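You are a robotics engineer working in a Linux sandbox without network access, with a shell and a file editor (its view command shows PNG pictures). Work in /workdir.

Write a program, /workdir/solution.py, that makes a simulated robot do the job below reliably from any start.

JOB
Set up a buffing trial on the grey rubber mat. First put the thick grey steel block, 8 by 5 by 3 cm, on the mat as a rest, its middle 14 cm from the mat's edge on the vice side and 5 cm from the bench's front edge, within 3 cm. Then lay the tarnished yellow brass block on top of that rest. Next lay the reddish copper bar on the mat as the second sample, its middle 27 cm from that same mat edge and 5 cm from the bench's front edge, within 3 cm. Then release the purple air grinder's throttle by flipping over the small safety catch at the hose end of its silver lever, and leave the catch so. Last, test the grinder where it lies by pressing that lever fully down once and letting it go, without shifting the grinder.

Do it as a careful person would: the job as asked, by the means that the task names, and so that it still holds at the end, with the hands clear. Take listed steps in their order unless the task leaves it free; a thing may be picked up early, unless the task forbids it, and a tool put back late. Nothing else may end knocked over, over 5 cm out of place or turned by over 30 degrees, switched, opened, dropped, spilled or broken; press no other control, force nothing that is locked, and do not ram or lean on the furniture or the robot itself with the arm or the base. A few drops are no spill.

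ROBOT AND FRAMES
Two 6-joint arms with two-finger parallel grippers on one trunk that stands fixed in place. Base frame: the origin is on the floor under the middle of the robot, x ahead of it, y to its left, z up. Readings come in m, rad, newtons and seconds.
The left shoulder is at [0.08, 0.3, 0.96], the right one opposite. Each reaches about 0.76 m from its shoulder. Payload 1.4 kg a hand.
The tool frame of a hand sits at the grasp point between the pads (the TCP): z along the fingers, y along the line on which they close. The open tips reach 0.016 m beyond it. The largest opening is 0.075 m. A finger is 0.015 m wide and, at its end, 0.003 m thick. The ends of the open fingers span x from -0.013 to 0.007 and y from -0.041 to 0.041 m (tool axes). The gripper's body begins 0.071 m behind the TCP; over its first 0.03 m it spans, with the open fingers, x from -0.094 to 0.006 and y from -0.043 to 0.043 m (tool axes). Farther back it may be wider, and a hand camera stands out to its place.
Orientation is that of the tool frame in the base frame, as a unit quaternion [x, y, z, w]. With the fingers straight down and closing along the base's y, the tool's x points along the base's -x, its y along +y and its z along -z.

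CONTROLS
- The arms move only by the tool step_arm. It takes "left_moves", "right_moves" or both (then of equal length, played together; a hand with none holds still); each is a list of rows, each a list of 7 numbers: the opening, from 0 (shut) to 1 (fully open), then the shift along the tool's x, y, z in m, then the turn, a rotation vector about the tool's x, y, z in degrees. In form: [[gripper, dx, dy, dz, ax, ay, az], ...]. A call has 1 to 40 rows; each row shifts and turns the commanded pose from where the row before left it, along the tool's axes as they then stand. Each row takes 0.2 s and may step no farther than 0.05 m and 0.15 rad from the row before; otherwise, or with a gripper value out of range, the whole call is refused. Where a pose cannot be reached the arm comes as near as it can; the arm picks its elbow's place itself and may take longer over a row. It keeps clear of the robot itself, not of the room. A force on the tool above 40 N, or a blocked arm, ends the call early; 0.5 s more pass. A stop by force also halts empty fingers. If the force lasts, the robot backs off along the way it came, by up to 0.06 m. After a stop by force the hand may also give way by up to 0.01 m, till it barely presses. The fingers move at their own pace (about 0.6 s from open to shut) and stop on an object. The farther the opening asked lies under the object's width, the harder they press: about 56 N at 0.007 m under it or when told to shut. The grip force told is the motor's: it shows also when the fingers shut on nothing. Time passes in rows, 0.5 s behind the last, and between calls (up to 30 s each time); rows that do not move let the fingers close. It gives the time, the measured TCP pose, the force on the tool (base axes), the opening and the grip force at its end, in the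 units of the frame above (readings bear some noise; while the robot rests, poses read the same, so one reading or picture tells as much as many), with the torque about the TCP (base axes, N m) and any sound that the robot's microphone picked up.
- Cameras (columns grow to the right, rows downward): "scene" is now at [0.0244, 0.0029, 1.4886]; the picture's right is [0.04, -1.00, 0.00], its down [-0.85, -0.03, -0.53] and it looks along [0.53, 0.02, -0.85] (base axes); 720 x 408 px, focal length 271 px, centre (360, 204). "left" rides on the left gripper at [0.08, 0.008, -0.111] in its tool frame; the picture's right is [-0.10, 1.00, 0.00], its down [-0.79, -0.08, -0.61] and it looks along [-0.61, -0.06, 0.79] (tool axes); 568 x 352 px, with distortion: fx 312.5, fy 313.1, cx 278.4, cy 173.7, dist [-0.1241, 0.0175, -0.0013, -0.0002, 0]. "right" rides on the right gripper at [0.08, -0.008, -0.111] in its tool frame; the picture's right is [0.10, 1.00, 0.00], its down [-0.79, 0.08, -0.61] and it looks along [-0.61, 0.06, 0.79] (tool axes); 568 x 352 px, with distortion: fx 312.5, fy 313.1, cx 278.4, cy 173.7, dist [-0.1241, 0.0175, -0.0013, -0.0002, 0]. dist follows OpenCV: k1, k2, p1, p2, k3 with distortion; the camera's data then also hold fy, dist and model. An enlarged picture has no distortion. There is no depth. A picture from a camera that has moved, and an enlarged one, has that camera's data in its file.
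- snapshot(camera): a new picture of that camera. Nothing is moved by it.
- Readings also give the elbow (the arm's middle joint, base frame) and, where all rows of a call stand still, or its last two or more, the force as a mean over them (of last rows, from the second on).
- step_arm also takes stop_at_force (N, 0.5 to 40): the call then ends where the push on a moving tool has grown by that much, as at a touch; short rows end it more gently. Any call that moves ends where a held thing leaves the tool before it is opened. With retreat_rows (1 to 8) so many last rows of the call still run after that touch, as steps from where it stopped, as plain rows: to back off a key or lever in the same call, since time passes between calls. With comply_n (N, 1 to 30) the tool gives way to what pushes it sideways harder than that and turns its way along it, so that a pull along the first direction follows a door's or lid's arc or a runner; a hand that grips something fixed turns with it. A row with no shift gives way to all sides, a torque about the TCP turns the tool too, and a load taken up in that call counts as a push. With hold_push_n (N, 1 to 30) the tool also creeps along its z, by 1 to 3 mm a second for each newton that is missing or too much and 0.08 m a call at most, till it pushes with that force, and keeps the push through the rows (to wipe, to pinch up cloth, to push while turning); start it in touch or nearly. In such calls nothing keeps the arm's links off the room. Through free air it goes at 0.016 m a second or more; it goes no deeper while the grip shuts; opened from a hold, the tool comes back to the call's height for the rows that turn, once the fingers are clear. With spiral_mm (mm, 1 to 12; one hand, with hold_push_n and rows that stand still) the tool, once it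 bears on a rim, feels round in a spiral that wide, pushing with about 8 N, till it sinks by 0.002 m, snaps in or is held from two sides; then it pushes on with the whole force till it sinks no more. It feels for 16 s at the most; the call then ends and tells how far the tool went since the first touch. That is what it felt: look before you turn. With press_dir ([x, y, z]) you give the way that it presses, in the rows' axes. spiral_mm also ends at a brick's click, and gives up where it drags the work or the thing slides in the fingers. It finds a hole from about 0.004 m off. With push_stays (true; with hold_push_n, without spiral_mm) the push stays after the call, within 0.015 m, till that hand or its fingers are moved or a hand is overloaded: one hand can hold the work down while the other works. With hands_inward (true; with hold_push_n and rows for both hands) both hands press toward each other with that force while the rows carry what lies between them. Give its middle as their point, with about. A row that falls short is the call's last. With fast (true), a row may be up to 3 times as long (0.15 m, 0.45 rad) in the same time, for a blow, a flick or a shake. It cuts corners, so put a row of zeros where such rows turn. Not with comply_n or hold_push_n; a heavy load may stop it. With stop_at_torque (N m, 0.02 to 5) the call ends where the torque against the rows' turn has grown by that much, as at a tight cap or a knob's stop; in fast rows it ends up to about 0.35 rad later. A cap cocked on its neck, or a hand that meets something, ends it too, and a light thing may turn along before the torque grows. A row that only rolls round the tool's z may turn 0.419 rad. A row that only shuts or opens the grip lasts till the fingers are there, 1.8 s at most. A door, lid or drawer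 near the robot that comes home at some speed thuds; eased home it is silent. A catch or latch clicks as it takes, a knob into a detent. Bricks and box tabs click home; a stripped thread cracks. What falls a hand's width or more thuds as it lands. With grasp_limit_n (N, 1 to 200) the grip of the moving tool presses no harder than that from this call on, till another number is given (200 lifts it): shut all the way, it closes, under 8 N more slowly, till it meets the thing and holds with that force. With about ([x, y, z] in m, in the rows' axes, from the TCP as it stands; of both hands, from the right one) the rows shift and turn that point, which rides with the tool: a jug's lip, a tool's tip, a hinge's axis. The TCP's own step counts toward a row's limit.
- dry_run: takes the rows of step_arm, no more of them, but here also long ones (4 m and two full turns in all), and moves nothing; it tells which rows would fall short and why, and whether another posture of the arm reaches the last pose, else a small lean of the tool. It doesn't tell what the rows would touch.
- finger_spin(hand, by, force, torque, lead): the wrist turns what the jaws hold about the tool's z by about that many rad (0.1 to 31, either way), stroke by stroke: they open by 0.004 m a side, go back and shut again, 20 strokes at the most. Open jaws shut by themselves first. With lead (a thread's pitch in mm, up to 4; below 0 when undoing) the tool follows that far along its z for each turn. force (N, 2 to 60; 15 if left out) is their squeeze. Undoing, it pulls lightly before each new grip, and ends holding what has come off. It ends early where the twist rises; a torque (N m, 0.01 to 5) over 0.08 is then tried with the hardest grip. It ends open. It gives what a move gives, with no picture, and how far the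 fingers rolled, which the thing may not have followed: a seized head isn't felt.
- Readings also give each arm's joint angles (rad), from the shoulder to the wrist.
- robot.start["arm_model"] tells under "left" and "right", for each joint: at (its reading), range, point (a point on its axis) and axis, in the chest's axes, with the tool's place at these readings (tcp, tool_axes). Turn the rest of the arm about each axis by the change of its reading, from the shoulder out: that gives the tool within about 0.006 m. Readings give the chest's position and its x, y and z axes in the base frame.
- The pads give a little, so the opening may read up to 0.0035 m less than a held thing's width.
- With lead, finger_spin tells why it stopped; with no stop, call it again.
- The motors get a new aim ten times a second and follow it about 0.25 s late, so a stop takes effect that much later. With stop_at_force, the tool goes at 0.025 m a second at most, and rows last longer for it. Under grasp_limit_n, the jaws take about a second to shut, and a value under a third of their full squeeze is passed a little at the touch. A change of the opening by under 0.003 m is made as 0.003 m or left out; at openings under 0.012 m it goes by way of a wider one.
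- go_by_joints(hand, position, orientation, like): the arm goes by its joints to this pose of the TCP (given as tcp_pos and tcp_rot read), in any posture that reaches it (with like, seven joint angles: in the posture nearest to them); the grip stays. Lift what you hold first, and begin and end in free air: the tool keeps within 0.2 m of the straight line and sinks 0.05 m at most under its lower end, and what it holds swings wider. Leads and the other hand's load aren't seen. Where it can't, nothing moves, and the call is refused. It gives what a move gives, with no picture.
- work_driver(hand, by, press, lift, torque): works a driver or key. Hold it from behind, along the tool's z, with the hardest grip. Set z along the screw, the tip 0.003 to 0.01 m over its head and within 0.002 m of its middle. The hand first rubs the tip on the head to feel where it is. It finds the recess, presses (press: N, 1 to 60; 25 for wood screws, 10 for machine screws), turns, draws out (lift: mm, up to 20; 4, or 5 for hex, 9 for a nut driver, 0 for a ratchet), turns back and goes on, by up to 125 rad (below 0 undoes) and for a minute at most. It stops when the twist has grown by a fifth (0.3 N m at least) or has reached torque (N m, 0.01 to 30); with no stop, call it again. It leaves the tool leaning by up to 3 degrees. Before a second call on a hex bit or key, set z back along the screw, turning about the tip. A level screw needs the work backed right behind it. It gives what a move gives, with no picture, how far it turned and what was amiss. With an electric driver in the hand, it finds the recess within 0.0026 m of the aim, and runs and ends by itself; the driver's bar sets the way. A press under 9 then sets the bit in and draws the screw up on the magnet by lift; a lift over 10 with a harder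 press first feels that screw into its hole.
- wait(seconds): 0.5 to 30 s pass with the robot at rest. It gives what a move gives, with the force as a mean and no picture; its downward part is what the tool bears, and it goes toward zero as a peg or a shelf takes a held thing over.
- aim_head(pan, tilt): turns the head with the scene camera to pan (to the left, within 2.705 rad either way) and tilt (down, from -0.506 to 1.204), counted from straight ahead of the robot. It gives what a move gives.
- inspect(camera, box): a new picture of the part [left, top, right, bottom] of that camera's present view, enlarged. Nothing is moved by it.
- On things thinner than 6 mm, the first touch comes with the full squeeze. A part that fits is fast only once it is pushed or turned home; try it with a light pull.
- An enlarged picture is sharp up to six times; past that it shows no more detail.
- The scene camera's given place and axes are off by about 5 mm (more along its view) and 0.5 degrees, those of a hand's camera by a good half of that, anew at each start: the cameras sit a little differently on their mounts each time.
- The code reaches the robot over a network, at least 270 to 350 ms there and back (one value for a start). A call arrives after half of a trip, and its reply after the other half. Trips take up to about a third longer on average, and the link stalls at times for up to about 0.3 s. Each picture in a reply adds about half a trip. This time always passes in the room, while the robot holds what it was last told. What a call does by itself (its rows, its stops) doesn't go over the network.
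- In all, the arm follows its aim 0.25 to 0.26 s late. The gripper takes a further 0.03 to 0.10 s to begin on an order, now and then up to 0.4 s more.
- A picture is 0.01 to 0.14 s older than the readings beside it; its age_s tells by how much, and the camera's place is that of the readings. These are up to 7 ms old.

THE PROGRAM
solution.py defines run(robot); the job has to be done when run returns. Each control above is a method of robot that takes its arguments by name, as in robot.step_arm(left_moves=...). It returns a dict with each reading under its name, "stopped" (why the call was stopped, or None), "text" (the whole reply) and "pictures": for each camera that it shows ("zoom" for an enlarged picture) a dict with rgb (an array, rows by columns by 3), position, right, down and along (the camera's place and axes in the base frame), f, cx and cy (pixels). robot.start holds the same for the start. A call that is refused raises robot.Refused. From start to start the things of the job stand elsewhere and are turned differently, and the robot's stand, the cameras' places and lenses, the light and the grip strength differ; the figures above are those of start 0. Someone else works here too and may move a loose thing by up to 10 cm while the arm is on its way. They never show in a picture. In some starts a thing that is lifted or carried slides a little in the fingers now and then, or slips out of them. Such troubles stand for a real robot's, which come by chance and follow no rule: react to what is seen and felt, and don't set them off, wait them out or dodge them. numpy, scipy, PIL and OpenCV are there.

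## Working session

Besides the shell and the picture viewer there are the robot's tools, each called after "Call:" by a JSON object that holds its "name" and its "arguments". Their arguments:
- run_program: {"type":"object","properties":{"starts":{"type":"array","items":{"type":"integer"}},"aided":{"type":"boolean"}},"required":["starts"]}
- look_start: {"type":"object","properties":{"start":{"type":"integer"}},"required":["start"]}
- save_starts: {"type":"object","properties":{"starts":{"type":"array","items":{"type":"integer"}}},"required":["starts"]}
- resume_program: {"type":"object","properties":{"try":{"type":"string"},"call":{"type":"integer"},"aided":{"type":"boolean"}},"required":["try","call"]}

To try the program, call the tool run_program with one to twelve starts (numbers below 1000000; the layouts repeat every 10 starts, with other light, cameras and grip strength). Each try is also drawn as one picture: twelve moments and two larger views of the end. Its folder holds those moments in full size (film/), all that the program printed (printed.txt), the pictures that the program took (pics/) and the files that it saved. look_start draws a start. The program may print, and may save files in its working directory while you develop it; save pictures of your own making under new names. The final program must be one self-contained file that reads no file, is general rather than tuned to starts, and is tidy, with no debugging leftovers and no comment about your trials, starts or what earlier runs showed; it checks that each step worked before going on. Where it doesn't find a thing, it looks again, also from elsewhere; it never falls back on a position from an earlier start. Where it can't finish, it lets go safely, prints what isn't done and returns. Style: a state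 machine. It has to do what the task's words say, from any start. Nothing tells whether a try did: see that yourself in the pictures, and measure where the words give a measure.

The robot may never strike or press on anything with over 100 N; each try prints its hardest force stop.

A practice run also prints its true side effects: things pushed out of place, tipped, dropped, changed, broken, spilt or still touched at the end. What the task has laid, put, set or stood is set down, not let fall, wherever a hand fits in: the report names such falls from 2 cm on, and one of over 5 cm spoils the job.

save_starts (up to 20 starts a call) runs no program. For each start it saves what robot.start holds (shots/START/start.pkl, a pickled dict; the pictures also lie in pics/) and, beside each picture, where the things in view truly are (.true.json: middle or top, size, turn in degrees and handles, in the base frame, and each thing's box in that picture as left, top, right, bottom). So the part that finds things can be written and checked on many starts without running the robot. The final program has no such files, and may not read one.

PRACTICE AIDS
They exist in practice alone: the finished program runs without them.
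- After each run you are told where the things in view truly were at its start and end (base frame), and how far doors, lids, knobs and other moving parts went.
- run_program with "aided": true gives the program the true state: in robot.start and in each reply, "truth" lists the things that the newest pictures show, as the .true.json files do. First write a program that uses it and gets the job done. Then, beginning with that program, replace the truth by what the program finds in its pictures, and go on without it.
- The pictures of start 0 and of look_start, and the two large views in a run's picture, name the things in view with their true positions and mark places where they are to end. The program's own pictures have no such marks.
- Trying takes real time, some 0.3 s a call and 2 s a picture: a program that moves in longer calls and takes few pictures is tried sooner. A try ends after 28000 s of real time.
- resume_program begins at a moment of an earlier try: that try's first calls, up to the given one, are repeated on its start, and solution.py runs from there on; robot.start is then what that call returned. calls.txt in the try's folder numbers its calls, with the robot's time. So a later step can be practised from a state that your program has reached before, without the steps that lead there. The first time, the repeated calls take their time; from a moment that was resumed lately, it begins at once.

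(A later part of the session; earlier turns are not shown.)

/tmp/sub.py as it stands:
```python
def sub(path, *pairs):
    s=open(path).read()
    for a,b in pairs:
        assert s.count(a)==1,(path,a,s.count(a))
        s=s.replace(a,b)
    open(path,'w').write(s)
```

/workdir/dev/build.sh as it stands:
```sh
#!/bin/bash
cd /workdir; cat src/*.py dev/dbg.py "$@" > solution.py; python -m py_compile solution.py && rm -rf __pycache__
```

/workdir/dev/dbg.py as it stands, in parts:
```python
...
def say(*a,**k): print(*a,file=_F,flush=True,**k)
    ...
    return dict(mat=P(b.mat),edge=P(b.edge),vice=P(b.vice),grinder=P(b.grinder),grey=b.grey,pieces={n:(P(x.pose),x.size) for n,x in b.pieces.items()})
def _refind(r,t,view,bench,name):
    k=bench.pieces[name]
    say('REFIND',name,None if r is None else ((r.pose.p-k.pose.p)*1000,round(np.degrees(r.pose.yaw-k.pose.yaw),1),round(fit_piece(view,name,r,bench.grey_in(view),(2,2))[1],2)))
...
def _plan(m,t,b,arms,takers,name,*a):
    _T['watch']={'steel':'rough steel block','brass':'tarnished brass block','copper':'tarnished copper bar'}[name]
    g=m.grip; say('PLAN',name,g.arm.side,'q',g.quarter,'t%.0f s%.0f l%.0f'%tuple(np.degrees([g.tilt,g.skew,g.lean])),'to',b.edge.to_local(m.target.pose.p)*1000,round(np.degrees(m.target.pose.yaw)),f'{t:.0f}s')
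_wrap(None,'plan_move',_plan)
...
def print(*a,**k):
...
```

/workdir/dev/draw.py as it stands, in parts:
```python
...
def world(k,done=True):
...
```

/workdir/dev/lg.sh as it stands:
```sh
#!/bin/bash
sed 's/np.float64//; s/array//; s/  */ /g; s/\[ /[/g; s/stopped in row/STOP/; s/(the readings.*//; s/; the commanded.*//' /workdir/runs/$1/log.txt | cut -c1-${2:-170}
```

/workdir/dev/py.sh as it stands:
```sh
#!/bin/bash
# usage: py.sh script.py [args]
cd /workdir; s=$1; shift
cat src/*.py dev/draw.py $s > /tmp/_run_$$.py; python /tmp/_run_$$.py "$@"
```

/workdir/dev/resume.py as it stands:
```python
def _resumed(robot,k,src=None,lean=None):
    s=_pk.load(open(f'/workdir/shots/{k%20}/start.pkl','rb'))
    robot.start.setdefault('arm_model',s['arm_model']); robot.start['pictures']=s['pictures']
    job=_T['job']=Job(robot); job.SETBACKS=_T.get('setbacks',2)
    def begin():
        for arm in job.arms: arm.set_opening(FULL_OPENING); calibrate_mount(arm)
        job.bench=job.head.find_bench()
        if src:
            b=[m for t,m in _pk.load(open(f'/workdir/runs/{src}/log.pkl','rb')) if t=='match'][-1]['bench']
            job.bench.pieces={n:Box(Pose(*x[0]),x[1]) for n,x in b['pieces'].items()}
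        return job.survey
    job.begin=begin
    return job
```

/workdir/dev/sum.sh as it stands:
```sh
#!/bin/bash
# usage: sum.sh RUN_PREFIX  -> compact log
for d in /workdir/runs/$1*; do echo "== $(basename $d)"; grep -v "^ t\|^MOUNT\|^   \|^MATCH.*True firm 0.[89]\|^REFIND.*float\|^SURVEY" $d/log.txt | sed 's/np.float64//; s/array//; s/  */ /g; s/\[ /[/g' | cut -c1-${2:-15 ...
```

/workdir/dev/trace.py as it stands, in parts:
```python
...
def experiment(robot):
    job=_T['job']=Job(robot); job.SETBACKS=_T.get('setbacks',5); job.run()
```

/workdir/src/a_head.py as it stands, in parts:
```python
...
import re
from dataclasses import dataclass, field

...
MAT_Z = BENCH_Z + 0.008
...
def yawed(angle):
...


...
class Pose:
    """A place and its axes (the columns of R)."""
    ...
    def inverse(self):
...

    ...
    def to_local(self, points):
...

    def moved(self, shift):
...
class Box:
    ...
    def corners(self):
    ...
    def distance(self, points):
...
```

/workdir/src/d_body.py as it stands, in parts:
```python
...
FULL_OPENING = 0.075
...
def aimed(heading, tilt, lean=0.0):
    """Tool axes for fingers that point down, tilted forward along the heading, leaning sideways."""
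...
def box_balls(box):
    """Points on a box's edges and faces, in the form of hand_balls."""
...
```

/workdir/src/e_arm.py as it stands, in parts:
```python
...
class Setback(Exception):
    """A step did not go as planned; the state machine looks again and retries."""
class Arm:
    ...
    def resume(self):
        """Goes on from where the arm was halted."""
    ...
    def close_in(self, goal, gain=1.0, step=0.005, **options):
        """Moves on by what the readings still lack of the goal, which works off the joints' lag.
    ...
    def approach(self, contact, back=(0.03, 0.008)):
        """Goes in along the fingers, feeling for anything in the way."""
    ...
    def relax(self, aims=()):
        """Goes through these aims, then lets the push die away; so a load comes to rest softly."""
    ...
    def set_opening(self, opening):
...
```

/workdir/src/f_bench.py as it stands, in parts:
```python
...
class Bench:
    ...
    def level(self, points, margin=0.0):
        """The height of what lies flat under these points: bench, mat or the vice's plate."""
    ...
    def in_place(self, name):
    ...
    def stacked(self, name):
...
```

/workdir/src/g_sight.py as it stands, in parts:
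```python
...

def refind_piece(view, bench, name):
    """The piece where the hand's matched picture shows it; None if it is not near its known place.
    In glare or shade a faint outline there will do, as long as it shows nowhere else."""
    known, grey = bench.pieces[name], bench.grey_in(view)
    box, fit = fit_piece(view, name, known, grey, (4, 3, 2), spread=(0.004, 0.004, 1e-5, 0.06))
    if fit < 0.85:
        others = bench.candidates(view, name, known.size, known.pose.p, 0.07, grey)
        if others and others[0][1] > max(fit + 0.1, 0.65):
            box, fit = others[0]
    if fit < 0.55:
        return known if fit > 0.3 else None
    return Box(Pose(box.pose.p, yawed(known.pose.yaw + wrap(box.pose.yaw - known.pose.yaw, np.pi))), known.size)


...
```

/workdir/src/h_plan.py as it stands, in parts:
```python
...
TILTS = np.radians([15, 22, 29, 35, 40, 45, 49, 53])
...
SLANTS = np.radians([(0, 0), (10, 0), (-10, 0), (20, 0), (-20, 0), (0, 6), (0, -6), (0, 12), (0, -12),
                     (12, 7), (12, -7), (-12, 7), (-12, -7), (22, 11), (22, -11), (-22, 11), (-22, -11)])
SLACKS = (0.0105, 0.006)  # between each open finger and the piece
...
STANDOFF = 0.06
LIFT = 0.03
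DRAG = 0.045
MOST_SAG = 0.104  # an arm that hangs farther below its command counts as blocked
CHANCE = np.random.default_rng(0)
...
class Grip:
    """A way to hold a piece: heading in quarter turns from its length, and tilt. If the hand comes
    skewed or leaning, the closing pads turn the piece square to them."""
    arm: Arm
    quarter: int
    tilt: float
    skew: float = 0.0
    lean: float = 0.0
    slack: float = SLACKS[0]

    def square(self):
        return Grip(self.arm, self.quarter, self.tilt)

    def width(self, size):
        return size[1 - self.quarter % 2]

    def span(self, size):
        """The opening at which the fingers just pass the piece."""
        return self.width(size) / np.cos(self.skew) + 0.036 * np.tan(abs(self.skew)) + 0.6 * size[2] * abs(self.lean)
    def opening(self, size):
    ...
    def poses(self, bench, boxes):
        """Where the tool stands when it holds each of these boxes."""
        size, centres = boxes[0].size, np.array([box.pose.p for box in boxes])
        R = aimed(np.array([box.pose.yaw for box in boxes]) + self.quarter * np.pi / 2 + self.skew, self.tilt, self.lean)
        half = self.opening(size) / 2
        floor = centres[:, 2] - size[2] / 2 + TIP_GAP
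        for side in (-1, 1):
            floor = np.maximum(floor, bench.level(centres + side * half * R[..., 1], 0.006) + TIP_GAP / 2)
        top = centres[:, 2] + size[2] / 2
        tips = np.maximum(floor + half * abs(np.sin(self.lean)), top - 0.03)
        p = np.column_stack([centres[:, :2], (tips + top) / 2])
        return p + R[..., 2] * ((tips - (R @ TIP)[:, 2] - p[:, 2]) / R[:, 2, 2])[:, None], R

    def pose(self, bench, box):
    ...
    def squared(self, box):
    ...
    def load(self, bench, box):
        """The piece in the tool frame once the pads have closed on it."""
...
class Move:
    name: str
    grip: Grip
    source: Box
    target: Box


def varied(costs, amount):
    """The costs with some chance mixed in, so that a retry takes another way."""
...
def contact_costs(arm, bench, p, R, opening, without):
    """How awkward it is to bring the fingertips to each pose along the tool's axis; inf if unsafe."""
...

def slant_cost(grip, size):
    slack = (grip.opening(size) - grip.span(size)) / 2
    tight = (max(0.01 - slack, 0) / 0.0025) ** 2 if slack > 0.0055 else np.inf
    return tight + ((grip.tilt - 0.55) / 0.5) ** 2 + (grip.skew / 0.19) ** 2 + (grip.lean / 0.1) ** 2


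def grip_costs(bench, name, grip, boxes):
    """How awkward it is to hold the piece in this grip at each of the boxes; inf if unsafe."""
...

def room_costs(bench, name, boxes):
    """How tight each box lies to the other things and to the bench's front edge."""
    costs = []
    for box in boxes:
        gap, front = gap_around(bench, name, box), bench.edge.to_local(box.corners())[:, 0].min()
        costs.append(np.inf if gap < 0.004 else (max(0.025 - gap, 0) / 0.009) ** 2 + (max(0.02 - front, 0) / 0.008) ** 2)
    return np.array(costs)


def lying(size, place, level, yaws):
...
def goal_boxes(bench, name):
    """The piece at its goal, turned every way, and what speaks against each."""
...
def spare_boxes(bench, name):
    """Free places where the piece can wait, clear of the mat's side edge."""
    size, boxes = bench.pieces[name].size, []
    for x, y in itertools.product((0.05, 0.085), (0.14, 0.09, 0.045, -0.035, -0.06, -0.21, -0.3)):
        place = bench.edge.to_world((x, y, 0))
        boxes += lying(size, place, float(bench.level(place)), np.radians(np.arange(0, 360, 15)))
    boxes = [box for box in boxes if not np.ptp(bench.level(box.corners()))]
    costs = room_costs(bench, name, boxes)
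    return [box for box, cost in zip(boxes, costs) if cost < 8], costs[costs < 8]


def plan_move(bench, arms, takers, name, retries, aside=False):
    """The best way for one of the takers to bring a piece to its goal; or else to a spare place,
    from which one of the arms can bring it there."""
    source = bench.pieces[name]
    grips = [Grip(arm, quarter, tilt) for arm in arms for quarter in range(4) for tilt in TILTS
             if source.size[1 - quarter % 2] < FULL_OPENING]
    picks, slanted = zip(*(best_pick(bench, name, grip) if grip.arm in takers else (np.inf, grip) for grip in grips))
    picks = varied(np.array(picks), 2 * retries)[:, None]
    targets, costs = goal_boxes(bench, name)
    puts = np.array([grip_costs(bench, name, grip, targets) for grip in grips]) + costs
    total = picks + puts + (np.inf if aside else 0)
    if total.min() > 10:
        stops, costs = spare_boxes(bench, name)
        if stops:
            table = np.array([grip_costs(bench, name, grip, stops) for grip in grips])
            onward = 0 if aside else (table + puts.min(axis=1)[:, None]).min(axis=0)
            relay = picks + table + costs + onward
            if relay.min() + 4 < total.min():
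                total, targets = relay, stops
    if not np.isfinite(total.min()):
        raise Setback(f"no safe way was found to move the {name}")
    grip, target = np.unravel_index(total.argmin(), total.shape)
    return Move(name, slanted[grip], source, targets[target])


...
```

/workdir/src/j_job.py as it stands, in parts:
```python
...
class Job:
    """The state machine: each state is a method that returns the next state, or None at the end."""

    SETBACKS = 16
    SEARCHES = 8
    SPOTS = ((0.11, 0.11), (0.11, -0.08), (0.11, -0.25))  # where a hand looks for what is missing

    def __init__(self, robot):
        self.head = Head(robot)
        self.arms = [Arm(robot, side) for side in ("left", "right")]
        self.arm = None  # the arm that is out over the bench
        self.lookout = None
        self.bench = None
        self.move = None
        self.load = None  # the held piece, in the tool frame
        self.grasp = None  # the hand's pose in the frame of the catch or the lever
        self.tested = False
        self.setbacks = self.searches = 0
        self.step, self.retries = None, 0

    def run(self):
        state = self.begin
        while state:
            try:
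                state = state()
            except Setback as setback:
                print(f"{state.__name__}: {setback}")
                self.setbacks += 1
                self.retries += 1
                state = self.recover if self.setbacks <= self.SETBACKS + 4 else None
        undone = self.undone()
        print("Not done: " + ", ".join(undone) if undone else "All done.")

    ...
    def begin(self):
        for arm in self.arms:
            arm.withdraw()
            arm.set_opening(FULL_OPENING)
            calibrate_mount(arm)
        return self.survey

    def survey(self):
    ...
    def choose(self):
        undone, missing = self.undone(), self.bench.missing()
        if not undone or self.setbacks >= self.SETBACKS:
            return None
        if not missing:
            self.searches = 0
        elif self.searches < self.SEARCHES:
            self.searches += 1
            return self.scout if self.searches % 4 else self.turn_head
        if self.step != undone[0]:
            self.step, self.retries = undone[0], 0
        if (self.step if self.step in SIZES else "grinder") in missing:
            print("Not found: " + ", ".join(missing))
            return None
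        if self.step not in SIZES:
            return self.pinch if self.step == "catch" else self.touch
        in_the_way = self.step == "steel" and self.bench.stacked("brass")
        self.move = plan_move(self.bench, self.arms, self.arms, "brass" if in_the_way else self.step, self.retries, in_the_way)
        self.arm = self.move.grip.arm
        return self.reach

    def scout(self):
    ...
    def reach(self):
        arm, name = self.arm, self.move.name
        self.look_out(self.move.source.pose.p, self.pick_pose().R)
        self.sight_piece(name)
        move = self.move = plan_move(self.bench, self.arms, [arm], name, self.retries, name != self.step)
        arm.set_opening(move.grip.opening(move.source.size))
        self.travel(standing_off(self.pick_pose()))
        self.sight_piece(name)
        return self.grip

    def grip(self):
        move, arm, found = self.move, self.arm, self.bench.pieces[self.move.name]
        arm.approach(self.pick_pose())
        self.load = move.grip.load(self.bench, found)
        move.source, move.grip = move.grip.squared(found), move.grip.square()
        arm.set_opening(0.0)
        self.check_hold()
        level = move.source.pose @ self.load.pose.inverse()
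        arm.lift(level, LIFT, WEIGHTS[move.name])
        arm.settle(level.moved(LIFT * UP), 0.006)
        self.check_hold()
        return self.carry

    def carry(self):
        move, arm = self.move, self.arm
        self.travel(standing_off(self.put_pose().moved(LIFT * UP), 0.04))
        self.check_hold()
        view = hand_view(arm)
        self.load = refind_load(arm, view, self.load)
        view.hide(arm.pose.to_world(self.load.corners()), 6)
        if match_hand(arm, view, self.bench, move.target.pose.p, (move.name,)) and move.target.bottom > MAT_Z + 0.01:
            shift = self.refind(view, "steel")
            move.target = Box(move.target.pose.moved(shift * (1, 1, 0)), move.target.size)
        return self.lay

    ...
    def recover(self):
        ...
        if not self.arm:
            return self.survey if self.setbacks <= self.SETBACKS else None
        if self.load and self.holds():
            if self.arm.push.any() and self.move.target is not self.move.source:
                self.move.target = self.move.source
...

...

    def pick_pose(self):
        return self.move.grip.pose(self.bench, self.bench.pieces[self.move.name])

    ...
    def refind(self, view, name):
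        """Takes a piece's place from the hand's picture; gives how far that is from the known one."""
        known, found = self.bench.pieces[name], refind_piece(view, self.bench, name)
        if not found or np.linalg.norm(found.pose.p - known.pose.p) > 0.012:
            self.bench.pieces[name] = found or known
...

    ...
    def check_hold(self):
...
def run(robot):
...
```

```bash
cd /workdir; dev/lg.sh 040_start56 170 | grep -v "confirm\|MOUNT" | tail -42
```

```text
 t217.4 l set_opening<begin n1 p[190.1 487.5 1060.7] lag[0.2 -0.1 -0.1][0. 0. -0.1] w75.0 
 t220.7 r set_opening<begin n1 p[190.9 -488.3 1060.4] lag[-0.2 -0.2 -1.2][0.5 0.4 -0.1] w75.0 
SURVEY d03 12s edge [445.9 59.6 880. ] -0.9 vice [-1.8 318.4 -0. ] grinder (([158.4, -88.6, 29. ]), '77 roll -0 lean -15') steel[54.7 -138.9 23. ]82 brass[91.2 156.1 10. 
shift [-0. -45. 0.]
TOUCH left [-173. 0. 145.]
 t236.2 l set_opening<look_out n1 p[190.6 487.8 1061.6] lag[0.7 0.2 0.8][0.2 -0. -0.1] w75.0 T[542. 222. 890.]
 t241.5 l follow<travel n17 p[469.6 213.7 1004.7] lag[0.7 -0.6 -0.4][0.1 -0.1 -0.2] w75.0 T[542. 222. 890.]
MATCH d04 True firm 0.95 err [-0.4 -3.3 -13.9][2.5 3. -0.1] 2.3s
REFIND brass (([-0.3, -0.4, -0. ]), (0.1), np.float64(0.96))
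 t247.4 l set_opening<choose n1 p[470.9 209.7 991.8] lag[2.4 -1.3 0.6][0.1 -0.4 -0.2] w0.0 T[542. 222. 890.]
 t249.3 l follow<travel n3 p[503.6 215.2 963.1] lag[1.9 0.9 0.4][0.4 -0.1 -0. ] w0.0 T[542. 222. 890.]
 t251.4 l close_in<approach n6 p[517.1 215.3 936.4] lag[0.1 1.9 -1.4][0.5 -0.2 0.1] w0.0 T[542. 222. 890.]
 t253.3 l close_in<approach n5 p[533.2 213. 921.6] lag[1.7 0.6 0.1][0.2 -0.2 -0.1] w0.0 T[542. 222. 890.]
 t255.1 l close_in<approach n2 p[537. 214.9 915. ] lag[2.6 1.2 1.6][0.1 -0.6 -0.1] w0.0 T[542. 222. 890.]
 t256.9 l close_in<settle n1 p[536.9 214.4 914.7] lag[3.2 1.2 2.4][0.1 -0.7 -0.1] w0.0 T[542. 222. 890.]
 TRUE [542. 222. 890.] -6.0 tip [540.2 214.4 901.1] [-2.2, 0.9, 0.7]
 t258.6 l bear_down<choose n4 p[537.8 215. 914.6] lag[0.9 0.9 -0.2][0.1 0.1 -0.1] w0.0 T[542. 222. 890.]
 TRUE [542. 222. 890.] -6.0 tip [541.2 215. 901.1] [-3.1, 0.1, 3.9]
 t260.4 l bear_down<choose n3 p[537.2 210.6 913.9] lag[0.3 5.5 -0.9][1.2 0.2 0.5] w0.0 T[542. 222. 890.]
 TRUE [542. 222. 890.] -6.0 tip [540.6 210.9 900.4] [-5.5, 2.4, 4.1]
 t261.8 l bear_down<choose n3 p[537.1 209.1 913.6] lag[0.2 13. -1.2][2.3 0.2 1.2] w0.0 T[542. 222. 890.]
 TRUE [542. 222. 890.] -6.0 tip [540.5 209.7 900.1] [-4.0, 4.2, 3.9]
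 t263.3 l bear_down<choose n3 p[537. 203.6 913.5] lag[0.1 16.5 -1.3][3.1 0.4 1.9] w0.0 T[542. 222. 890.]
 TRUE [542. 222. 890.] -6.0 tip [540.3 204.5 900. ] [-5.0, 3.5, 2.4]
 t264.8 l bear_down<choose n3 p[536.7 196.5 913.3] lag[-0.2 18.4 -1.5][3.1 0.5 2. ] w0.0 T[542. 221. 890.]
 TRUE [542. 221. 890.] -6.0 tip [540. 197.4 899.8] [-4.4, 4.2, 4.8]
 t266.3 l bear_down<choose n3 p[527.1 178.9 894.1] lag[-9.7 9.8 -20.6][2.5 4. 0.6] w0.0 T[542. 220. 890.]
 TRUE [542. 220. 890.] -6.0 tip [529.6 179.5 880.4] [-0.8, 1.9, 0.2]
 t267.8 l bear_down<choose n3 p[524.4 169.6 893.5] lag[-12.4 9.5 -21.1][2.3 4.2 0.5] w0.0 T[542. 220. 890.]
 TRUE [542. 220. 890.] -6.0 tip [526.8 170.1 879.8] [-6.7, 4.5, -1.0]
 t269.3 l bear_down<choose n3 p[523.8 161.8 893.5] lag[-13. 10.7 -21.1][2.6 4.5 0.6] w0.0 T[542. 220. 890.]
 TRUE [542. 220. 890.] -6.0 tip [526.2 162.4 879.8] [-5.2, 2.8, 0.6]
 t270.8 l bear_down<choose n3 p[524. 154.8 893.5] lag[-12.8 12.7 -21.1][2.8 4.6 0.7] w0.0 T[542. 220. 890.]
 TRUE [542. 220. 890.] -6.0 tip [526.3 155.5 879.8] [-4.7, 2.7, 1.2]
 t273.3 l relax<choose n8 p[524.3 158.2 892.6] lag[1. 3.2 0.1][0.3 0. 0.2] w0.0 T[542. 220. 890.]
 TRUE [542. 220. 890.] -6.0 tip [526.5 159. 878.8] [-2.8, 1.4, 1.6]
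 t275.4 l follow<park n6 p[500.6 154.9 947.2] lag[1.6 -0.5 -0.4][0.3 -0.1 -0. ] w0.0 T[542. 220. 890.]
 t281.4 l follow<travel n20 p[195.2 486. 1043.7] lag[3.6 0.9 -2.5][-0.2 0. 0.1] w0.0 T[542. 220. 890.]
SURVEY d05 9s edge [445.9 59.6 880. ] -0.9 vice [-1.8 318.4 -0. ] grinder (([158.4, -88.6, 29. ]), '77 roll -0 lean -15') steel[54.6 -138.9 23. ]82 brass[91. 154.2 10. ]-
PRINT Not done: brass, copper, catch, lever
```

```bash
cd /workdir; cp /tmp/src_bak3/*.py src/; PYTHONPATH=/tmp python - <<'E'
from sub import sub
sub('src/a_head.py',('from dataclasses import dataclass, field','from dataclasses import dataclass, field, replace'))
sub('src/h_plan.py',
('''LIFT = 0.03
''','''LIFT = 0.03
DRAG = 0.045
'''),
('''    skewed or leaning, the closing pads turn the piece square to them."""''',
 '''    skewed or leaning, the closing pads turn the piece square to them. It holds the middle, or so far ahead of it."""'''),
('''    slack: float = SLACKS[0]
''','''    slack: float = SLACKS[0]
    ahead: float = 0.0
'''),
('''        R = aimed(np.array([box.pose.yaw for box in boxes]) + self.quarter * np.pi / 2 + self.skew, self.tilt, self.lean)
''','''        headings = np.array([box.pose.yaw for box in boxes]) + self.quarter * np.pi / 2
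        R = aimed(headings + self.skew, self.tilt, self.lean)
        centres = centres + self.ahead * yawed(headings)[..., 0]
'''),
('''    source: Box
    target: Box
''','''    source: Box
    target: Box
    dragged: bool = False
'''),
('''def slant_cost(grip, size):
    slack = (grip.opening(size) - grip.span(size)) / 2
    tight = (max(0.01 - slack, 0) / 0.0025) ** 2 if slack > 0.0055 else np.inf
''','''def slant_cost(grip, size, least=0.0055):
    slack = (grip.opening(size) - grip.span(size)) / 2
    tight = (max(0.01 - slack, 0) / 0.0025) ** 2 if slack > least else np.inf
'''),
('''def room_costs(bench, name, boxes):
    """How tight each box lies to the other things and to the bench's front edge."""
    things = bench.things((name, "steel") if boxes[0].bottom > MAT_Z + 0.01 else (name,))
    costs = []
    for box in boxes:
        points = box_balls(box)[:, :3]
        gap = min(other.distance(points).min() for other in things)
        front = bench.edge.to_local(points)[:, 0].min()
''','''def gap_between(box, others):
    points = box_balls(box)[:, :3]
    return min(other.distance(points).min() for other in others)


def room_costs(bench, name, boxes):
    """How tight each box lies to the other things and to the bench's front edge."""
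    things = bench.things((name, "steel") if boxes[0].bottom > MAT_Z + 0.01 else (name,))
    costs = []
    for box in boxes:
        gap, front = gap_between(box, things), bench.edge.to_local(box.corners())[:, 0].min()
'''),
('''def plan_move(bench, arms, takers, name, retries, aside=False):
    """The best way for one of the takers to bring a piece to its goal; or else to a spare place,
    from which one of the arms can bring it there."""
    source = bench.pieces[name]
    grips = [Grip(arm, quarter, tilt) for arm in arms for quarter in range(4) for tilt in TILTS
             if source.size[1 - quarter % 2] < FULL_OPENING]
''','''def nearby_boxes(bench, name):
    """Places to which the piece can slide, and how far each is from being free and in easy reach."""
    source, things = bench.pieces[name], bench.things((name,))
    least = min(gap_between(source, things), 0.012) - 0.001
    boxes = []
    for shift in DRAG * yawed(np.radians(np.arange(0, 360, 15)))[..., 0]:
        path = [Box(source.pose.moved(share * shift), source.size) for share in (0.2, 0.5, 1.0)]
        if all(gap_between(box, things) > least and abs(bench.level(box.corners()).max() - box.bottom) < 0.0045
               for box in path):
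            boxes.append(path[-1])
    depths = np.array([bench.edge.to_local(box.pose.p)[0] for box in boxes])
    return boxes, (room_costs(bench, name, boxes) if boxes else 0) + ((depths - 0.08) / 0.035) ** 2


def square_grips(arms, size):
    return [Grip(arm, quarter, tilt) for arm in arms for quarter in range(4) for tilt in TILTS
            if size[1 - quarter % 2] < FULL_OPENING]


def plan_drag(bench, arms, name, retries):
    """A piece that is hemmed in or far off is held however it can be, and drawn along the bench.
    The fingers may brush the other pieces."""
    source, (targets, costs) = bench.pieces[name], nearby_boxes(bench, name)
    yielding = replace(bench, pieces={other: Box(box.pose, box.size - 0.007) for other, box in bench.pieces.items()})
    best, move = np.inf, None
    for square, (skew, lean), end in itertools.product(square_grips(arms, source.size), SLANTS, (0, -1, 1)):
        ahead = end * (source.size[square.quarter % 2] / 2 - 0.011)
        grip = replace(square, skew=skew, lean=lean, slack=0.0045, ahead=ahead)
        cost = varied(slant_cost(grip, source.size, 0.004) + 2 * abs(end), 2 * retries)
        for boxes, more in (([source], 0), (targets, costs)):
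            if targets and cost < best:
                table = contact_costs(grip.arm, yielding, *grip.poses(bench, boxes), grip.opening(source.size), (name,)) + more
                cost += table.min()
        if targets and cost < best:
            best, move = cost, Move(name, grip, source, targets[table.argmin()], True)
    return move


def plan_move(bench, arms, takers, name, retries, aside=False):
    """The best way for one of the takers to bring a piece to its goal; or else to a spare place,
    from which one of the arms can bring it there. None if there is no safe way."""
    source = bench.pieces[name]
    grips = square_grips(arms, source.size)
'''),
('''    if not np.isfinite(total.min()):
        raise Setback(f"no safe way was found to move the {name}")
    grip, target''','''    if not np.isfinite(total.min()):
        return plan_drag(bench, takers, name, retries)
    grip, target'''))
E
cat > /tmp/y.py <<'E'
for key,(name,P) in pickle.load(open('dev/fails.pkl','rb')).items():
    b,arms=world(int(key[0]),False); b.pieces={n:Box(Pose(p,R),s) for n,(p,R,s) in P.items()}
    out=[]
    for it in range(5):
        t=time.time(); m=plan_move(b,arms,arms,name,0)
        if not m: out.append('FAIL'); break
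        g=m.grip
        out.append(f"{m.name[0]}:{g.arm.side[0]}q{g.quarter} t{np.degrees(g.tilt):.0f} s{np.degrees(g.skew):.0f} l{np.degrees(g.lean):.0f} a{g.ahead*1000:.0f}"+(f" DRAG {((m.target.pose.p-m.source.pose.p)[:2]*1000).round()}" if m.dragged else '')+f" {time.time()-t:.0f}s")
        b.pieces[m.name]=g.squared(m.target) if m.dragged else m.target
        if b.in_place(name): break
    print(key,name,*out,sep=' | ',flush=True)
E
export OMP_NUM_THREADS=1 OPENBLAS_NUM_THREADS=1; dev/py.sh /tmp/y.py
```

```text
1.2 | steel | s:lq0 t35 s0 l0 a-29 DRAG [-39. -23.] 5s | s:lq0 t40 s0 l0 a0 1s
1.16 | brass | b:lq3 t49 s0 l12 a-4 DRAG [-43.  12.] 10s | b:lq3 t45 s0 l6 a0 2s
1.19 | brass | b:lq0 t49 s-22 l-11 a19 DRAG [-43.  12.] 9s | b:lq0 t49 s-12 l-7 a0 1s
2.11 | brass | b:lq2 t49 s0 l-12 a19 DRAG [-32.  32.] 8s | b:lq2 t49 s-12 l-7 a0 2s
3.18 | brass | b:lq0 t49 s-22 l-11 a-19 DRAG [-43.  12.] 9s | b:lq0 t49 s0 l0 a0 1s
3.19 | brass | b:lq0 t45 s-22 l-11 a19 DRAG [-39.  22.] 9s | b:lq0 t45 s0 l-6 a0 1s
5.2 | steel | s:rq2 t53 s-10 l0 a0 DRAG [-39.  22.] 4s | s:lq2 t45 s-10 l0 a0 2s | s:rq2 t40 s0 l0 a0 1s
6.3 | steel | s:lq0 t15 s20 l0 a29 DRAG [  0. -45.] 5s | s:lq0 t35 s12 l7 a0 1s
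6.9 | steel | s:lq0 t15 s0 l6 a29 DRAG [  0. -45.] 4s | s:lq0 t22 s0 l6 a0 3s | s:rq0 t40 s0 l0 a0 1s
6.15 | brass | b:lq0 t40 s-22 l11 a-19 DRAG [-39.  22.] 10s | b:lq0 t45 s0 l0 a0 1s
7.1 | steel | s:lq0 t35 s0 l0 a29 DRAG [ 23. -39.] 5s | s:lq0 t35 s0 l0 a0 1s
7.14 | brass | b:lq3 t40 s0 l-12 a4 DRAG [-39.  22.] 9s | b:lq3 t40 s0 l-12 a0 9s
9.11 | brass | b:lq0 t53 s0 l-12 a-19 DRAG [-43.  12.] 9s | b:lq0 t53 s-12 l-7 a0 7s
9.12 | brass | b:lq0 t35 s0 l0 a0 DRAG [-39. -23.] 9s | b:lq0 t45 s0 l0 a0 1s
9.15 | brass | FAIL
9.19 | brass | b:lq0 t53 s12 l-7 a-19 DRAG [-43.  12.] 7s | b:lq0 t53 s0 l-6 a0 1s
```

```bash
cd /workdir; grep -h REFIND runs/0{31,39}_*/log.txt | sed 's/np.float64//' | awk '{print $2,$NF}' | tr -d '()' | sort | awk '{a[$1]=a[$1]" "$2} END{for(k in a)print k,a[k]}'; sed -n '/^def fit_piece/,/^def [a-z_]*(/p' src/c_find.py
```

```text
steel  None None None None None np.float640.61 np.float640.68 np.float640.73 np.float640.74 np.float640.75 np.float640.76 np.float640.77 np.float640.81 np.float640.82 np.float640.83 np.float640.84 np.float640.88 np.float640.9 np.float640.9 np.float640.9 np.float640.91 np.float640.91 np.float640.91 np.float640.91 np.float640.91 np.float640.92 np.float640.92 np.float640.92 np.float640.92 np.float640.92 np.float640.92 np.float640.93 np.float640.93 np.float640.93 np.float640.93 np.float640.93 np.float640.94 np.float640.94 np.float640.94 np.float640.94 np.float640.94 np.float640.94 np.float640.95 np.float640.95 np.float640.95 np.float640.97
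copper  np.float640.23 np.float640.88 np.float640.89 np.float640.89 np.float640.9 np.float640.9 np.float640.91 np.float640.91 np.float640.92 np.float640.92 np.float640.92 np.float640.92 np.float640.92 np.float640.92 np.float640.92 np.float640.93 np.float640.93 np.float640.93 np.float640.93 np.float640.93 np.float640.93 np.float640.93 np.float640.93 np.float640.93 np.float640.93 np.float640.93 np.float640.93 np.float640.94 np.float640.94 np.float640.94 np.float640.94 np.float640.94 np.float640.94 np.float640.94 np.float640.95 np.float640.95 np.float640.95 np.float640.95
brass  None None np.float640.74 np.float640.93 np.float640.94 np.float640.94 np.float640.95 np.float640.95 np.float640.95 np.float640.96 np.float640.96 np.float640.96 np.float640.96 np.float640.96 np.float640.96 np.float640.96 np.float640.96 np.float640.96 np.float640.96 np.float640.96 np.float640.96 np.float640.97 np.float640.97 np.float640.97 np.float640.97 np.float640.97 np.float640.97 np.float640.97 np.float640.97 np.float640.97 np.float640.98 np.float640.98 np.float640.98 np.float640.98 np.float640.99 np.float640.99
def fit_piece(view, name, box, grey, reaches=(5, 3, 2), **options):
    """The box drawn onto the picture's edges, and how well it then fits (0 to 1)."""
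    shape = Box(flat_pose(0, 0, 0, 0), box.size)
    pose, firm, seen = fit_flat(view, box.pose, shape.edges, reaches, **options)
    box = Box(pose, box.size)
    lines, _ = box.edges(view.pose.p)
    on_top = lines[..., 2].min(axis=1) > box.pose.p[2]
    firm = max(firm, edge_support(view, lines, np.where(on_top, 1.0, 0.3))[0])
    inside, around = colour_support(view, name, box, grey)
    spill = 0.0 if name == "steel" else around
    return box, firm * min(1.0, seen / 0.6) * min(1.0, 0.4 + 1.5 * inside) * (1 - 0.6 * spill)


def grinder_outline(eye):
```

```bash
cd /workdir; PYTHONPATH=/tmp python - <<'E'
from sub import sub
sub('src/g_sight.py',
('''def refind_piece(view, bench, name):
    """The piece where the hand's matched picture shows it; None if it is not near its known place.
    In glare or shade a faint outline there will do, as long as it shows nowhere else."""''',
'''def refind_piece(view, bench, name, lenient):
    """The piece where the hand's matched picture shows it; None if it is not near its known place.
    If lenient, a faint outline there will do, as in glare or shade."""'''),
('''        return known if fit > 0.3 else None''','''        return known if lenient and fit > 0.3 else None'''))
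sub('src/h_plan.py',
('''    """Free places where the piece can wait, clear of the mat's side edge."""''',
 '''    """Free places where the piece can wait, clear of its goal and of the mat's side edge."""'''),
('''        boxes += lying(size, place, float(bench.level(place)), np.radians(np.arange(0, 360, 15)))
''','''        if np.linalg.norm((place - bench.goal(name))[:2]) > 0.065:
            boxes += lying(size, place, float(bench.level(place)), np.radians(np.arange(0, 360, 15)))
'''),
('''    targets, costs = goal_boxes(bench, name)
    puts = np.array([grip_costs(bench, name, grip, targets) for grip in grips]) + costs
    total = picks + puts + (np.inf if aside else 0)
''','''    targets, costs = goal_boxes(bench, name)
    puts = np.array([grip_costs(bench, name, grip, targets) for grip in grips]) + costs
    total = picks + puts + (np.inf if aside else 0)
'''))
sub('src/j_job.py',
('''    SETBACKS = 16
    SEARCHES = 8
''','''    ROUNDS = 24  # of looking, choosing and acting; five will do if all goes well
    SETBACKS = 5  # within one round
    SEARCHES = 8
'''),
('''        self.setbacks = self.searches = 0
''','''        self.rounds = self.setbacks = self.searches = 0
'''),
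('''self.recover if self.setbacks <= self.SETBACKS + 4 else None''','''self.recover if self.setbacks <= self.SETBACKS else None'''),
('''        if not undone or self.setbacks >= self.SETBACKS:
            return None
''','''        self.rounds, self.setbacks = self.rounds + 1, 0
        if not undone or self.rounds > self.ROUNDS:
            return None
'''),
('''        in_the_way = self.step == "steel" and self.bench.stacked("brass")
        self.move = plan_move(self.bench, self.arms, self.arms, "brass" if in_the_way else self.step, self.retries, in_the_way)
        self.arm = self.move.grip.arm
        return self.reach
''','''        pieces = self.bench.pieces
        if self.step == "steel" and self.bench.stacked("brass"):
            self.plan(self.arms, ["brass"])
        else:
            self.plan(self.arms, [name for name in undone
                                  if name in pieces and gap_between(pieces[name], [pieces[self.step]]) < 0.05])
        return self.reach
'''),
('''        move = self.move = plan_move(self.bench, self.arms, [arm], name, self.retries, name != self.step)
        arm.set_opening(move.grip.opening(move.source.size))
''','''        self.plan([arm], [name])
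        arm.set_opening(self.move.grip.opening(self.move.source.size))
'''),
('''        move.source, move.grip = move.grip.squared(found), move.grip.square()
        arm.set_opening(0.0)
        self.check_hold()
        level = move.source.pose @ self.load.pose.inverse()
''','''        arm.set_opening(0.0)
        self.check_hold()
        return self.drag if move.dragged else self.lift

    def drag(self):
        arm, move = self.arm, self.move
        goal = arm.pose.moved(move.target.pose.p - move.source.pose.p)
        for gain in (1.0, 0.8):
            arm.close_in(goal, gain, 0.004)
        arm.relax([arm.reading])
        self.bench.pieces[move.name] = move.target
        return self.let_go

    def lift(self):
        move, arm = self.move, self.arm
        move.source, move.grip = move.grip.squared(self.bench.pieces[move.name]), move.grip.square()
        level = move.source.pose @ self.load.pose.inverse()
'''),
('''        move, arm, found = self.move, self.arm, self.bench.pieces[self.move.name]
        arm.approach(self.pick_pose())
        self.load = move.grip.load(self.bench, found)
''','''        move, arm = self.move, self.arm
        arm.approach(self.pick_pose())
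        self.load = move.grip.load(self.bench, self.bench.pieces[move.name])
'''),
('''            return self.survey if self.setbacks <= self.SETBACKS else None
''','''            return self.survey
'''),
('''    def pick_pose(self):''','''    def plan(self, takers, names):
        """Takes the first of these pieces that can be moved; out of its turn, it only goes aside."""
        for name in names:
            move = plan_move(self.bench, self.arms, takers, name, self.retries, name != self.step)
            if move:
                self.move, self.arm = move, move.grip.arm
                return
        raise Setback(f"no safe way was found to move the {names[0]}")

    def pick_pose(self):'''),
('''        known, found = self.bench.pieces[name], refind_piece(view, self.bench, name)
''','''        known = self.bench.pieces[name]
        found = refind_piece(view, self.bench, name, name == "steel" or self.retries > 1)
'''))
sub('dev/trace.py',("job.SETBACKS=_T.get('setbacks',5)","job.ROUNDS=_T.get('rounds',12)"))
sub('dev/resume.py',("job.SETBACKS=_T.get('setbacks',2)","job.ROUNDS=_T.get('rounds',9)"))
sub('dev/dbg.py',("def _refind(r,t,view,bench,name):","def _refind(r,t,view,bench,name,*a):"),
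("    g=m.grip; say('PLAN',name,","    if not m: return say('PLAN none',name)\n    g=m.grip; say('PLAN'+' DRAG'*m.dragged,name,'a%.0f'%(g.ahead*1000),"))
E
cat > /tmp/e1.py <<'E'
def experiment(robot):
    _resumed(robot,56,"039_start56").run()
E
dev/build.sh dev/trace.py dev/resume.py /tmp/e1.py
```

```text
(no output)
```

Call:
{"name": "resume_program", "arguments": {"try": "039_start56", "call": 92, "aided": true}}

```text
start 56: the program ran to its end; ended at 696 s after 227 calls; force stops 0; side effects: none; picture: runs/041_start56/film.png
truly, at the start (base frame, m): rough steel block middle [0.498, 0.153, 0.895], turned -85.0 degrees; rubber bench mat top [0.525, -0.21, 0.888], turned -90.0 degrees; tarnished brass block middle [0.582, 0.153, 0.89], turned -8.0 degrees; throttle lever middle [0.601, -0.049, 0.942], turned to -0.0 degrees (shut 0.0, open 10.0); vice jaw middle [0.418, 0.388, 0.955], slid to -0.0004 (shut -0.036, open 0.07); air hose coupler middle [0.58, -0.147, 0.908], turned -12.0 degrees; coupler locking sleeve middle [0.584, -0.126, 0.908], slid to -0.0 (shut 0.0, open 0.005); fine buffing disc middle [0.635, 0.107, 0.909], turned -12.0 degrees; grinder spindle middle [0.631, 0.086, 0.909], turned to 0.0 degrees (shut 0.0, open 360.0); lamp power switch middle [0.429, -0.05, 0.767], turned to 14.0 degrees (shut -14.0, open 14.0); rubber bench mat middle [0.681, -0.294, 0.884], turned -91.0 degrees; air die grinder middle [0.602, -0.043, 0.912], turned -12.0 degrees; steel bushing middle [0.725, 0.088, 0.888], turned -90.0 degrees; stainless rag can middle [0.75, 0.29, 0.971], turned -90.0 degrees; broad file middle [0.785, -0.407, 0.896], turned -88.0 degrees; drilled steel strap middle [0.771, 0.133, 0.881], turned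 -129.0 degrees
truly, at the end (base frame, m): rough steel block middle [0.501, -0.074, 0.903], turned 82.0 degrees; rubber bench mat top [0.525, -0.21, 0.888], turned -90.0 degrees; tarnished brass block middle [0.498, -0.075, 0.928], turned -83.0 degrees; tarnished copper bar middle [0.498, -0.206, 0.896], turned 67.0 degrees; throttle safety catch middle [0.599, -0.077, 0.944], turned to 64.4 degrees (shut 0.0, open 65.0); throttle lever middle [0.606, -0.052, 0.943], turned to -0.0 degrees (shut 0.0, open 10.0); vice handle middle [0.324, 0.388, 0.933], turned to -39.4 degrees (shut 0.0, open 360.0); vice tommy bar middle [0.321, 0.43, 0.882], slid to -0.0 (shut 0.0, open 0.132); aluminium workpiece middle [0.43, 0.385, 1.023], turned -90.0 degrees; vice jaw middle [0.418, 0.388, 0.955], slid to -0.0004 (shut -0.036, open 0.07)
truly, parts that move: throttle lever turns from 0 (shut) to 10 (open) degrees: -0 at the start, -0 to -0 on the way, -0 at the end; vice jaw slides from -36 (shut) to 70 (open) mm: -0.4 at the start, -0.4 to -0.4 on the way, -0.4 at the end; coupler locking sleeve slides from 0 (shut) to 5 (open) mm: -0 at the start, -0 to -0 on the way, -0 at the end; grinder spindle turns from 0 (shut) to 360 (open) degrees: 0 at the start, 0 to 11752.8 on the way, 11752.8 at the end; lamp power switch turns from -14 (shut) to 14 (open) degrees: 14 at the start, 14 to 14 on the way, 14 at the end; throttle safety catch turns from 0 (shut) to 65 (open) degrees: -0 at the start, -0 to 64.4 on the way, 64.4 at the end; vice handle turns from 0 (shut) to 360 (open) degrees: -39.4 at the start, -39.4 to -39.4 on the way, -39.4 at the end; vice tommy bar slides from 0 (shut) to 132 (open) mm: -0 at the start, -0 to -0 on the way, -0 at the end
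All done.
```

```bash
cd /workdir; dev/lg.sh 041_start56 150 | grep -v "confirm\|MOUNT" | sed -n 3,30p; dev/sum.sh 041 | cut -c1-150; dev/lg.sh 039_start51 150 | grep -n -A32 "^PLAN brass" | grep -v confirm | sed -n 14,45p
```

```text
SURVEY d03 12s edge [445.9 59.6 880. ] -0.9 vice [-2. 318.8 -0. ] grinder (([158.5, -88.6, 29. ]), '77 roll -0 lean -13') steel[54.6 -138.8 23. ]82 br
PLAN DRAG brass a0 left q 3 t22 s0 l-12 to [69.3 116.8 10. ] 173 9s
 t244.0 l set_opening<look_out n1 p[190.7 487.9 1061.7] lag[0.8 0.3 0.9][0.2 -0. -0.1] w75.0 T[542. 222. 890.]
 t250.0 l follow<travel n19 p[506.7 181. 989.6] lag[1.5 0.1 0.6][0.2 -0.2 -0.1] w75.0 T[542. 222. 890.]
MATCH d04 True firm 0.98 err [-5. 2. -7.4][2.2 2.7 -0.3] 1.8s
REFIND brass (([-1.2, 0.2, -0. ]), (1.0), np.float64(0.95))
PLAN DRAG brass a0 left q 3 t22 s0 l-12 to [79.1 112.6 10. ] 174 9s
 t263.9 l set_opening<reach n1 p[500.9 182.5 981.9] lag[0.7 -0.4 0.3][0.2 0.1 -0.1] w71.9 T[542. 222. 890.]
 t266.5 l follow<travel n8 p[523.9 190.7 956.2] lag[1.7 0.8 -2.3][0.4 0.1 0. ] w71.9 T[542. 222. 890.]
MATCH d05 True firm 0.98 err [-5.8 -2.2 -9.3][2.2 3. -0.7] 0.8s
REFIND brass (([0.1, 0.1, -0. ]), (0.6), np.float64(0.97))
 t271.4 l close_in<approach n6 p[528.5 200.3 932.3] lag[0.8 0.5 -1.3][0.5 -0. -0.1] w71.9 T[542. 222. 890.]
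 t273.6 l close_in<approach n5 p[533.5 207.7 911.6] lag[-0.1 -0.1 -1. ][0.3 0.2 0.1] w71.9 T[542. 222. 890.]
 t274.9 l close_in<approach n2 p[537.5 212.8 904.3] lag[1.2 1.6 -0.7][0.1 0. -0.1] w71.9 T[542. 222. 890.]
 t276.6 l close_in<settle n1 p[534. 211. 903.5] lag[-1.3 1.2 -1.3][0.4 0.5 0. ] w71.9 T[542. 222. 890.]
 t278.2 l close_in<settle n1 p[537.6 210.8 904.7] lag[0.5 0.9 -0.6][0.4 0.1 0.1] w71.9 T[542. 222. 890.]
 t280.0 l set_opening<grip n1 p[537.1 211.7 904.4] lag[0. 1.8 -0.9][0.4 0.4 0. ] w60.8 T[545. 222. 890.]
 t283.3 l close_in<drag n12 p[525. 172.5 904.2] lag[-0.4 6.1 -1.1][1. 0.2 0.2] w60.8 T[534. 188. 891.]
 t284.9 l close_in<drag n1 p[524.8 169. 903.7] lag[-1. 6. -1.7][1.3 0.6 0.2] w60.8 T[534. 184. 890.]
 t286.8 l relax<drag n3 p[525.6 171. 904. ] lag[0.8 2. 0.3][0.2 0.4 0.2] w60.8 T[534. 184. 890.]
 t287.8 l set_opening<let_go n1 p[525.6 171. 904. ] lag[0.8 2. 0.3][0.3 0.4 0. ] w71.6 T[534. 184. 890.]
 t289.9 l follow<park n6 p[516.5 153.1 963. ] lag[1.6 0.4 1.7][-0.2 -0.1 -0.1] w71.6 T[534. 184. 890.]
 t295.9 l follow<travel n19 p[189.1 488.4 1052. ] lag[2.9 2.2 1.2][0.4 -0.3 -0.2] w71.6 T[534. 184. 890.]
SURVEY d06 8s edge [445.9 59.6 880. ] -0.9 vice [-2. 318.8 -0. ] grinder (([158.4, -88.5, 29. ]), '77 roll -0 lean -13') steel[54.6 -138.9 23. ]82 bra
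PLAN brass a0 left q 2 t49 s0 l0 to [54.6 -138.9 48. ] 97 1s
 t303.5 l set_opening<look_out n1 p[189.1 488.6 1052.3] lag[2.9 2.4 1.5][0.4 -0.6 -0.1] w74.7 T[534. 184. 890.]
 t308.4 l follow<travel n17 p[462.8 182.8 1006.4] lag[1.9 -0.4 1.3][0.1 -0.2 -0.2] w74.7 T[534. 184. 890.]
MATCH d07 True firm 0.94 err [-0.5 -1. -12.8][2.9 3.5 0.2] 2.0s
== 041_start56
PLAN DRAG brass a0 left q 3 t22 s0 l-12 to [69.3 116.8 10. ] 173 9s
PLAN DRAG brass a0 left q 3 t22 s0 l-12 to [79.1 112.6 10. ] 174 9s
PLAN brass a0 left q 2 t49 s0 l0 to [54.6 -138.9 48. ] 97 1s
LOAD d09 [-0.7 -1.5 -4.5] [-0. 5.8 -0. ] 0.99
MATCH d10 True firm 0.78 err [5. 1.3 -16. ][3.7 3. 0.4] 1.9s
PLAN copper a0 left q 0 t29 s0 l0 to [85. 45. 8.] 30 3s
PLAN copper a0 left q 0 t29 s0 l0 to [85. 45. 8.] 15 3s
LOAD d14 [0.7 -0. -3. ] [0. -6.4 0. ] 0.98
PLAN copper a0 right q 0 t49 s0 l0 to [50. -270. 16.] 67 1s
LOAD d19 [-2.8 -0.9 -4.3] [0. 6.2 0. ] 0.99
MATCH d20 True firm 0.77 err [13.9 -26.4 -26.7][-3.7 2.6 -0.2] 1.6s
PLAN copper a0 right q 0 t29 s0 l0 to [50. -270. 16.] 67 1s
PLAN copper a0 right q 0 t29 s0 l0 to [50. -270. 16.] 67 0s
LOAD d24 [-2.5 -0.5 1.4] [0. -0.9 0. ] 0.93
TOUCH left [-94. 0. 117.]
TOUCH left [-7.4 -81. 180. ]
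PRINT All done.
SURVEY d36 8s g (([163.5, -91.3, 29. ]), '74 roll 2 lean 49') steel[54.8 -138.9 23. ]82 brass[51. -140. 48.]-84 copper[53.2 -270.2 16. ]68
 t690.8
67- t156.2 l close_in<settle n1 p[620.6 166.3 899.4] lag[1.1 -0.8 3.4][-0.3 -0.4 0.1] w61.0 T[622. 182. 890.]
68- t157.5 l set_opening<grip n1 p[620.4 166.8 899.4] lag[0.9 -0.3 3.4][-0.2 -0.5 0.1] w29.8 T[623. 180. 892.]
69- t161.5 l lift<grip n16 p[621.8 165.8 932.4] lag[1.2 -0.5 3.7][-0.7 -0.9 -0.1] w29.8 T[624. 182. 926.]
70- t168.3 l follow<travel n26 p[487.2 -63.8 999.9] lag[0.4 -0.4 2.6][-0.5 -0.7 0.5] w29.8 T[494. -54. 990.]
71-LOAD d11 [0.4 -0.9 3.9] [0. 0.1 0. ] 0.98
72-MATCH d12 True firm 0.84 err [9.4 5.2 -13.4][2.6 4.3 -1.7] 2.9s
73-REFIND steel (([1. , -5.4, 0. ]), (-0.9), np.float64(0.74))
74- t176.7 l close_in<lay n9 p[502.9 -91.1 963.1] lag[2.9 -0.9 2. ][-0.3 -0.7 0.1] w29.6 T[505. -88. 953.]
75- t178.3 l close_in<settle n2 p[499.8 -91.4 949.9] lag[1.7 -1.8 -5.5][0.4 0. -0.1] w29.6 T[501. -88. 937.]
76- t179.6 l close_in<settle n1 p[500.7 -90.6 954.9] lag[2.1 -1.7 -5.2][0.3 -0. 0.1] w29.6 T[501. -89. 942.]
77- t182.6 l relax<lay n11 p[501.8 -92.1 940.8] lag[3. -2.9 2.3][-0.5 -0.8 0. ] w29.6 T[503. -90. 929.]
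78- t183.9 l set_opening<let_go n1 p[501.9 -92. 940.7] lag[3.1 -2.8 2.2][-0.5 -0.8 0. ] w50.7 T[503. -90. 928.]
79- t185.9 l follow<park n6 p[485.4 -64.1 981.5] lag[0. -0.7 -8.7][0.5 0.5 0.1] w50.7 T[503. -90. 928.]
80- t193.0 l follow<travel n24 p[200.3 492.2 1044.5] lag[-0.8 -1.4 -2.1][-0.1 0.2 0.2] w50.7 T[503. -90. 928.]
87-SURVEY d13 18s edge [450.5 54.4 880. ] -0.9 vice [-0.2 321.6 -0. ] grinder (([159.4, -90.8, 29. ]), '77 roll 0 lean -13') steel[54. -144.9 23. ]-77 br
88-PLAN copper left q 0 t29 s0 l0 to [85. 45. 8.] 30 5s
89- t207.2 l set_opening<look_out n1 p[201. 494. 1045.3] lag[-0.1 0.4 -1.3][0.2 -0.2 0.1] w74.7 T[588. 260. 888.]
90- t213.3 l follow<travel n20 p[524.4 233.2 1033.6] lag[0.9 -1.6 1.5][-0.2 -0.7 0.1] w74.7 T[588. 260. 888.]
91-MATCH d14 True firm 0.98 err [4.2 -5.6 -14.1][0.3 4.4 -2.4] 2.0s
```

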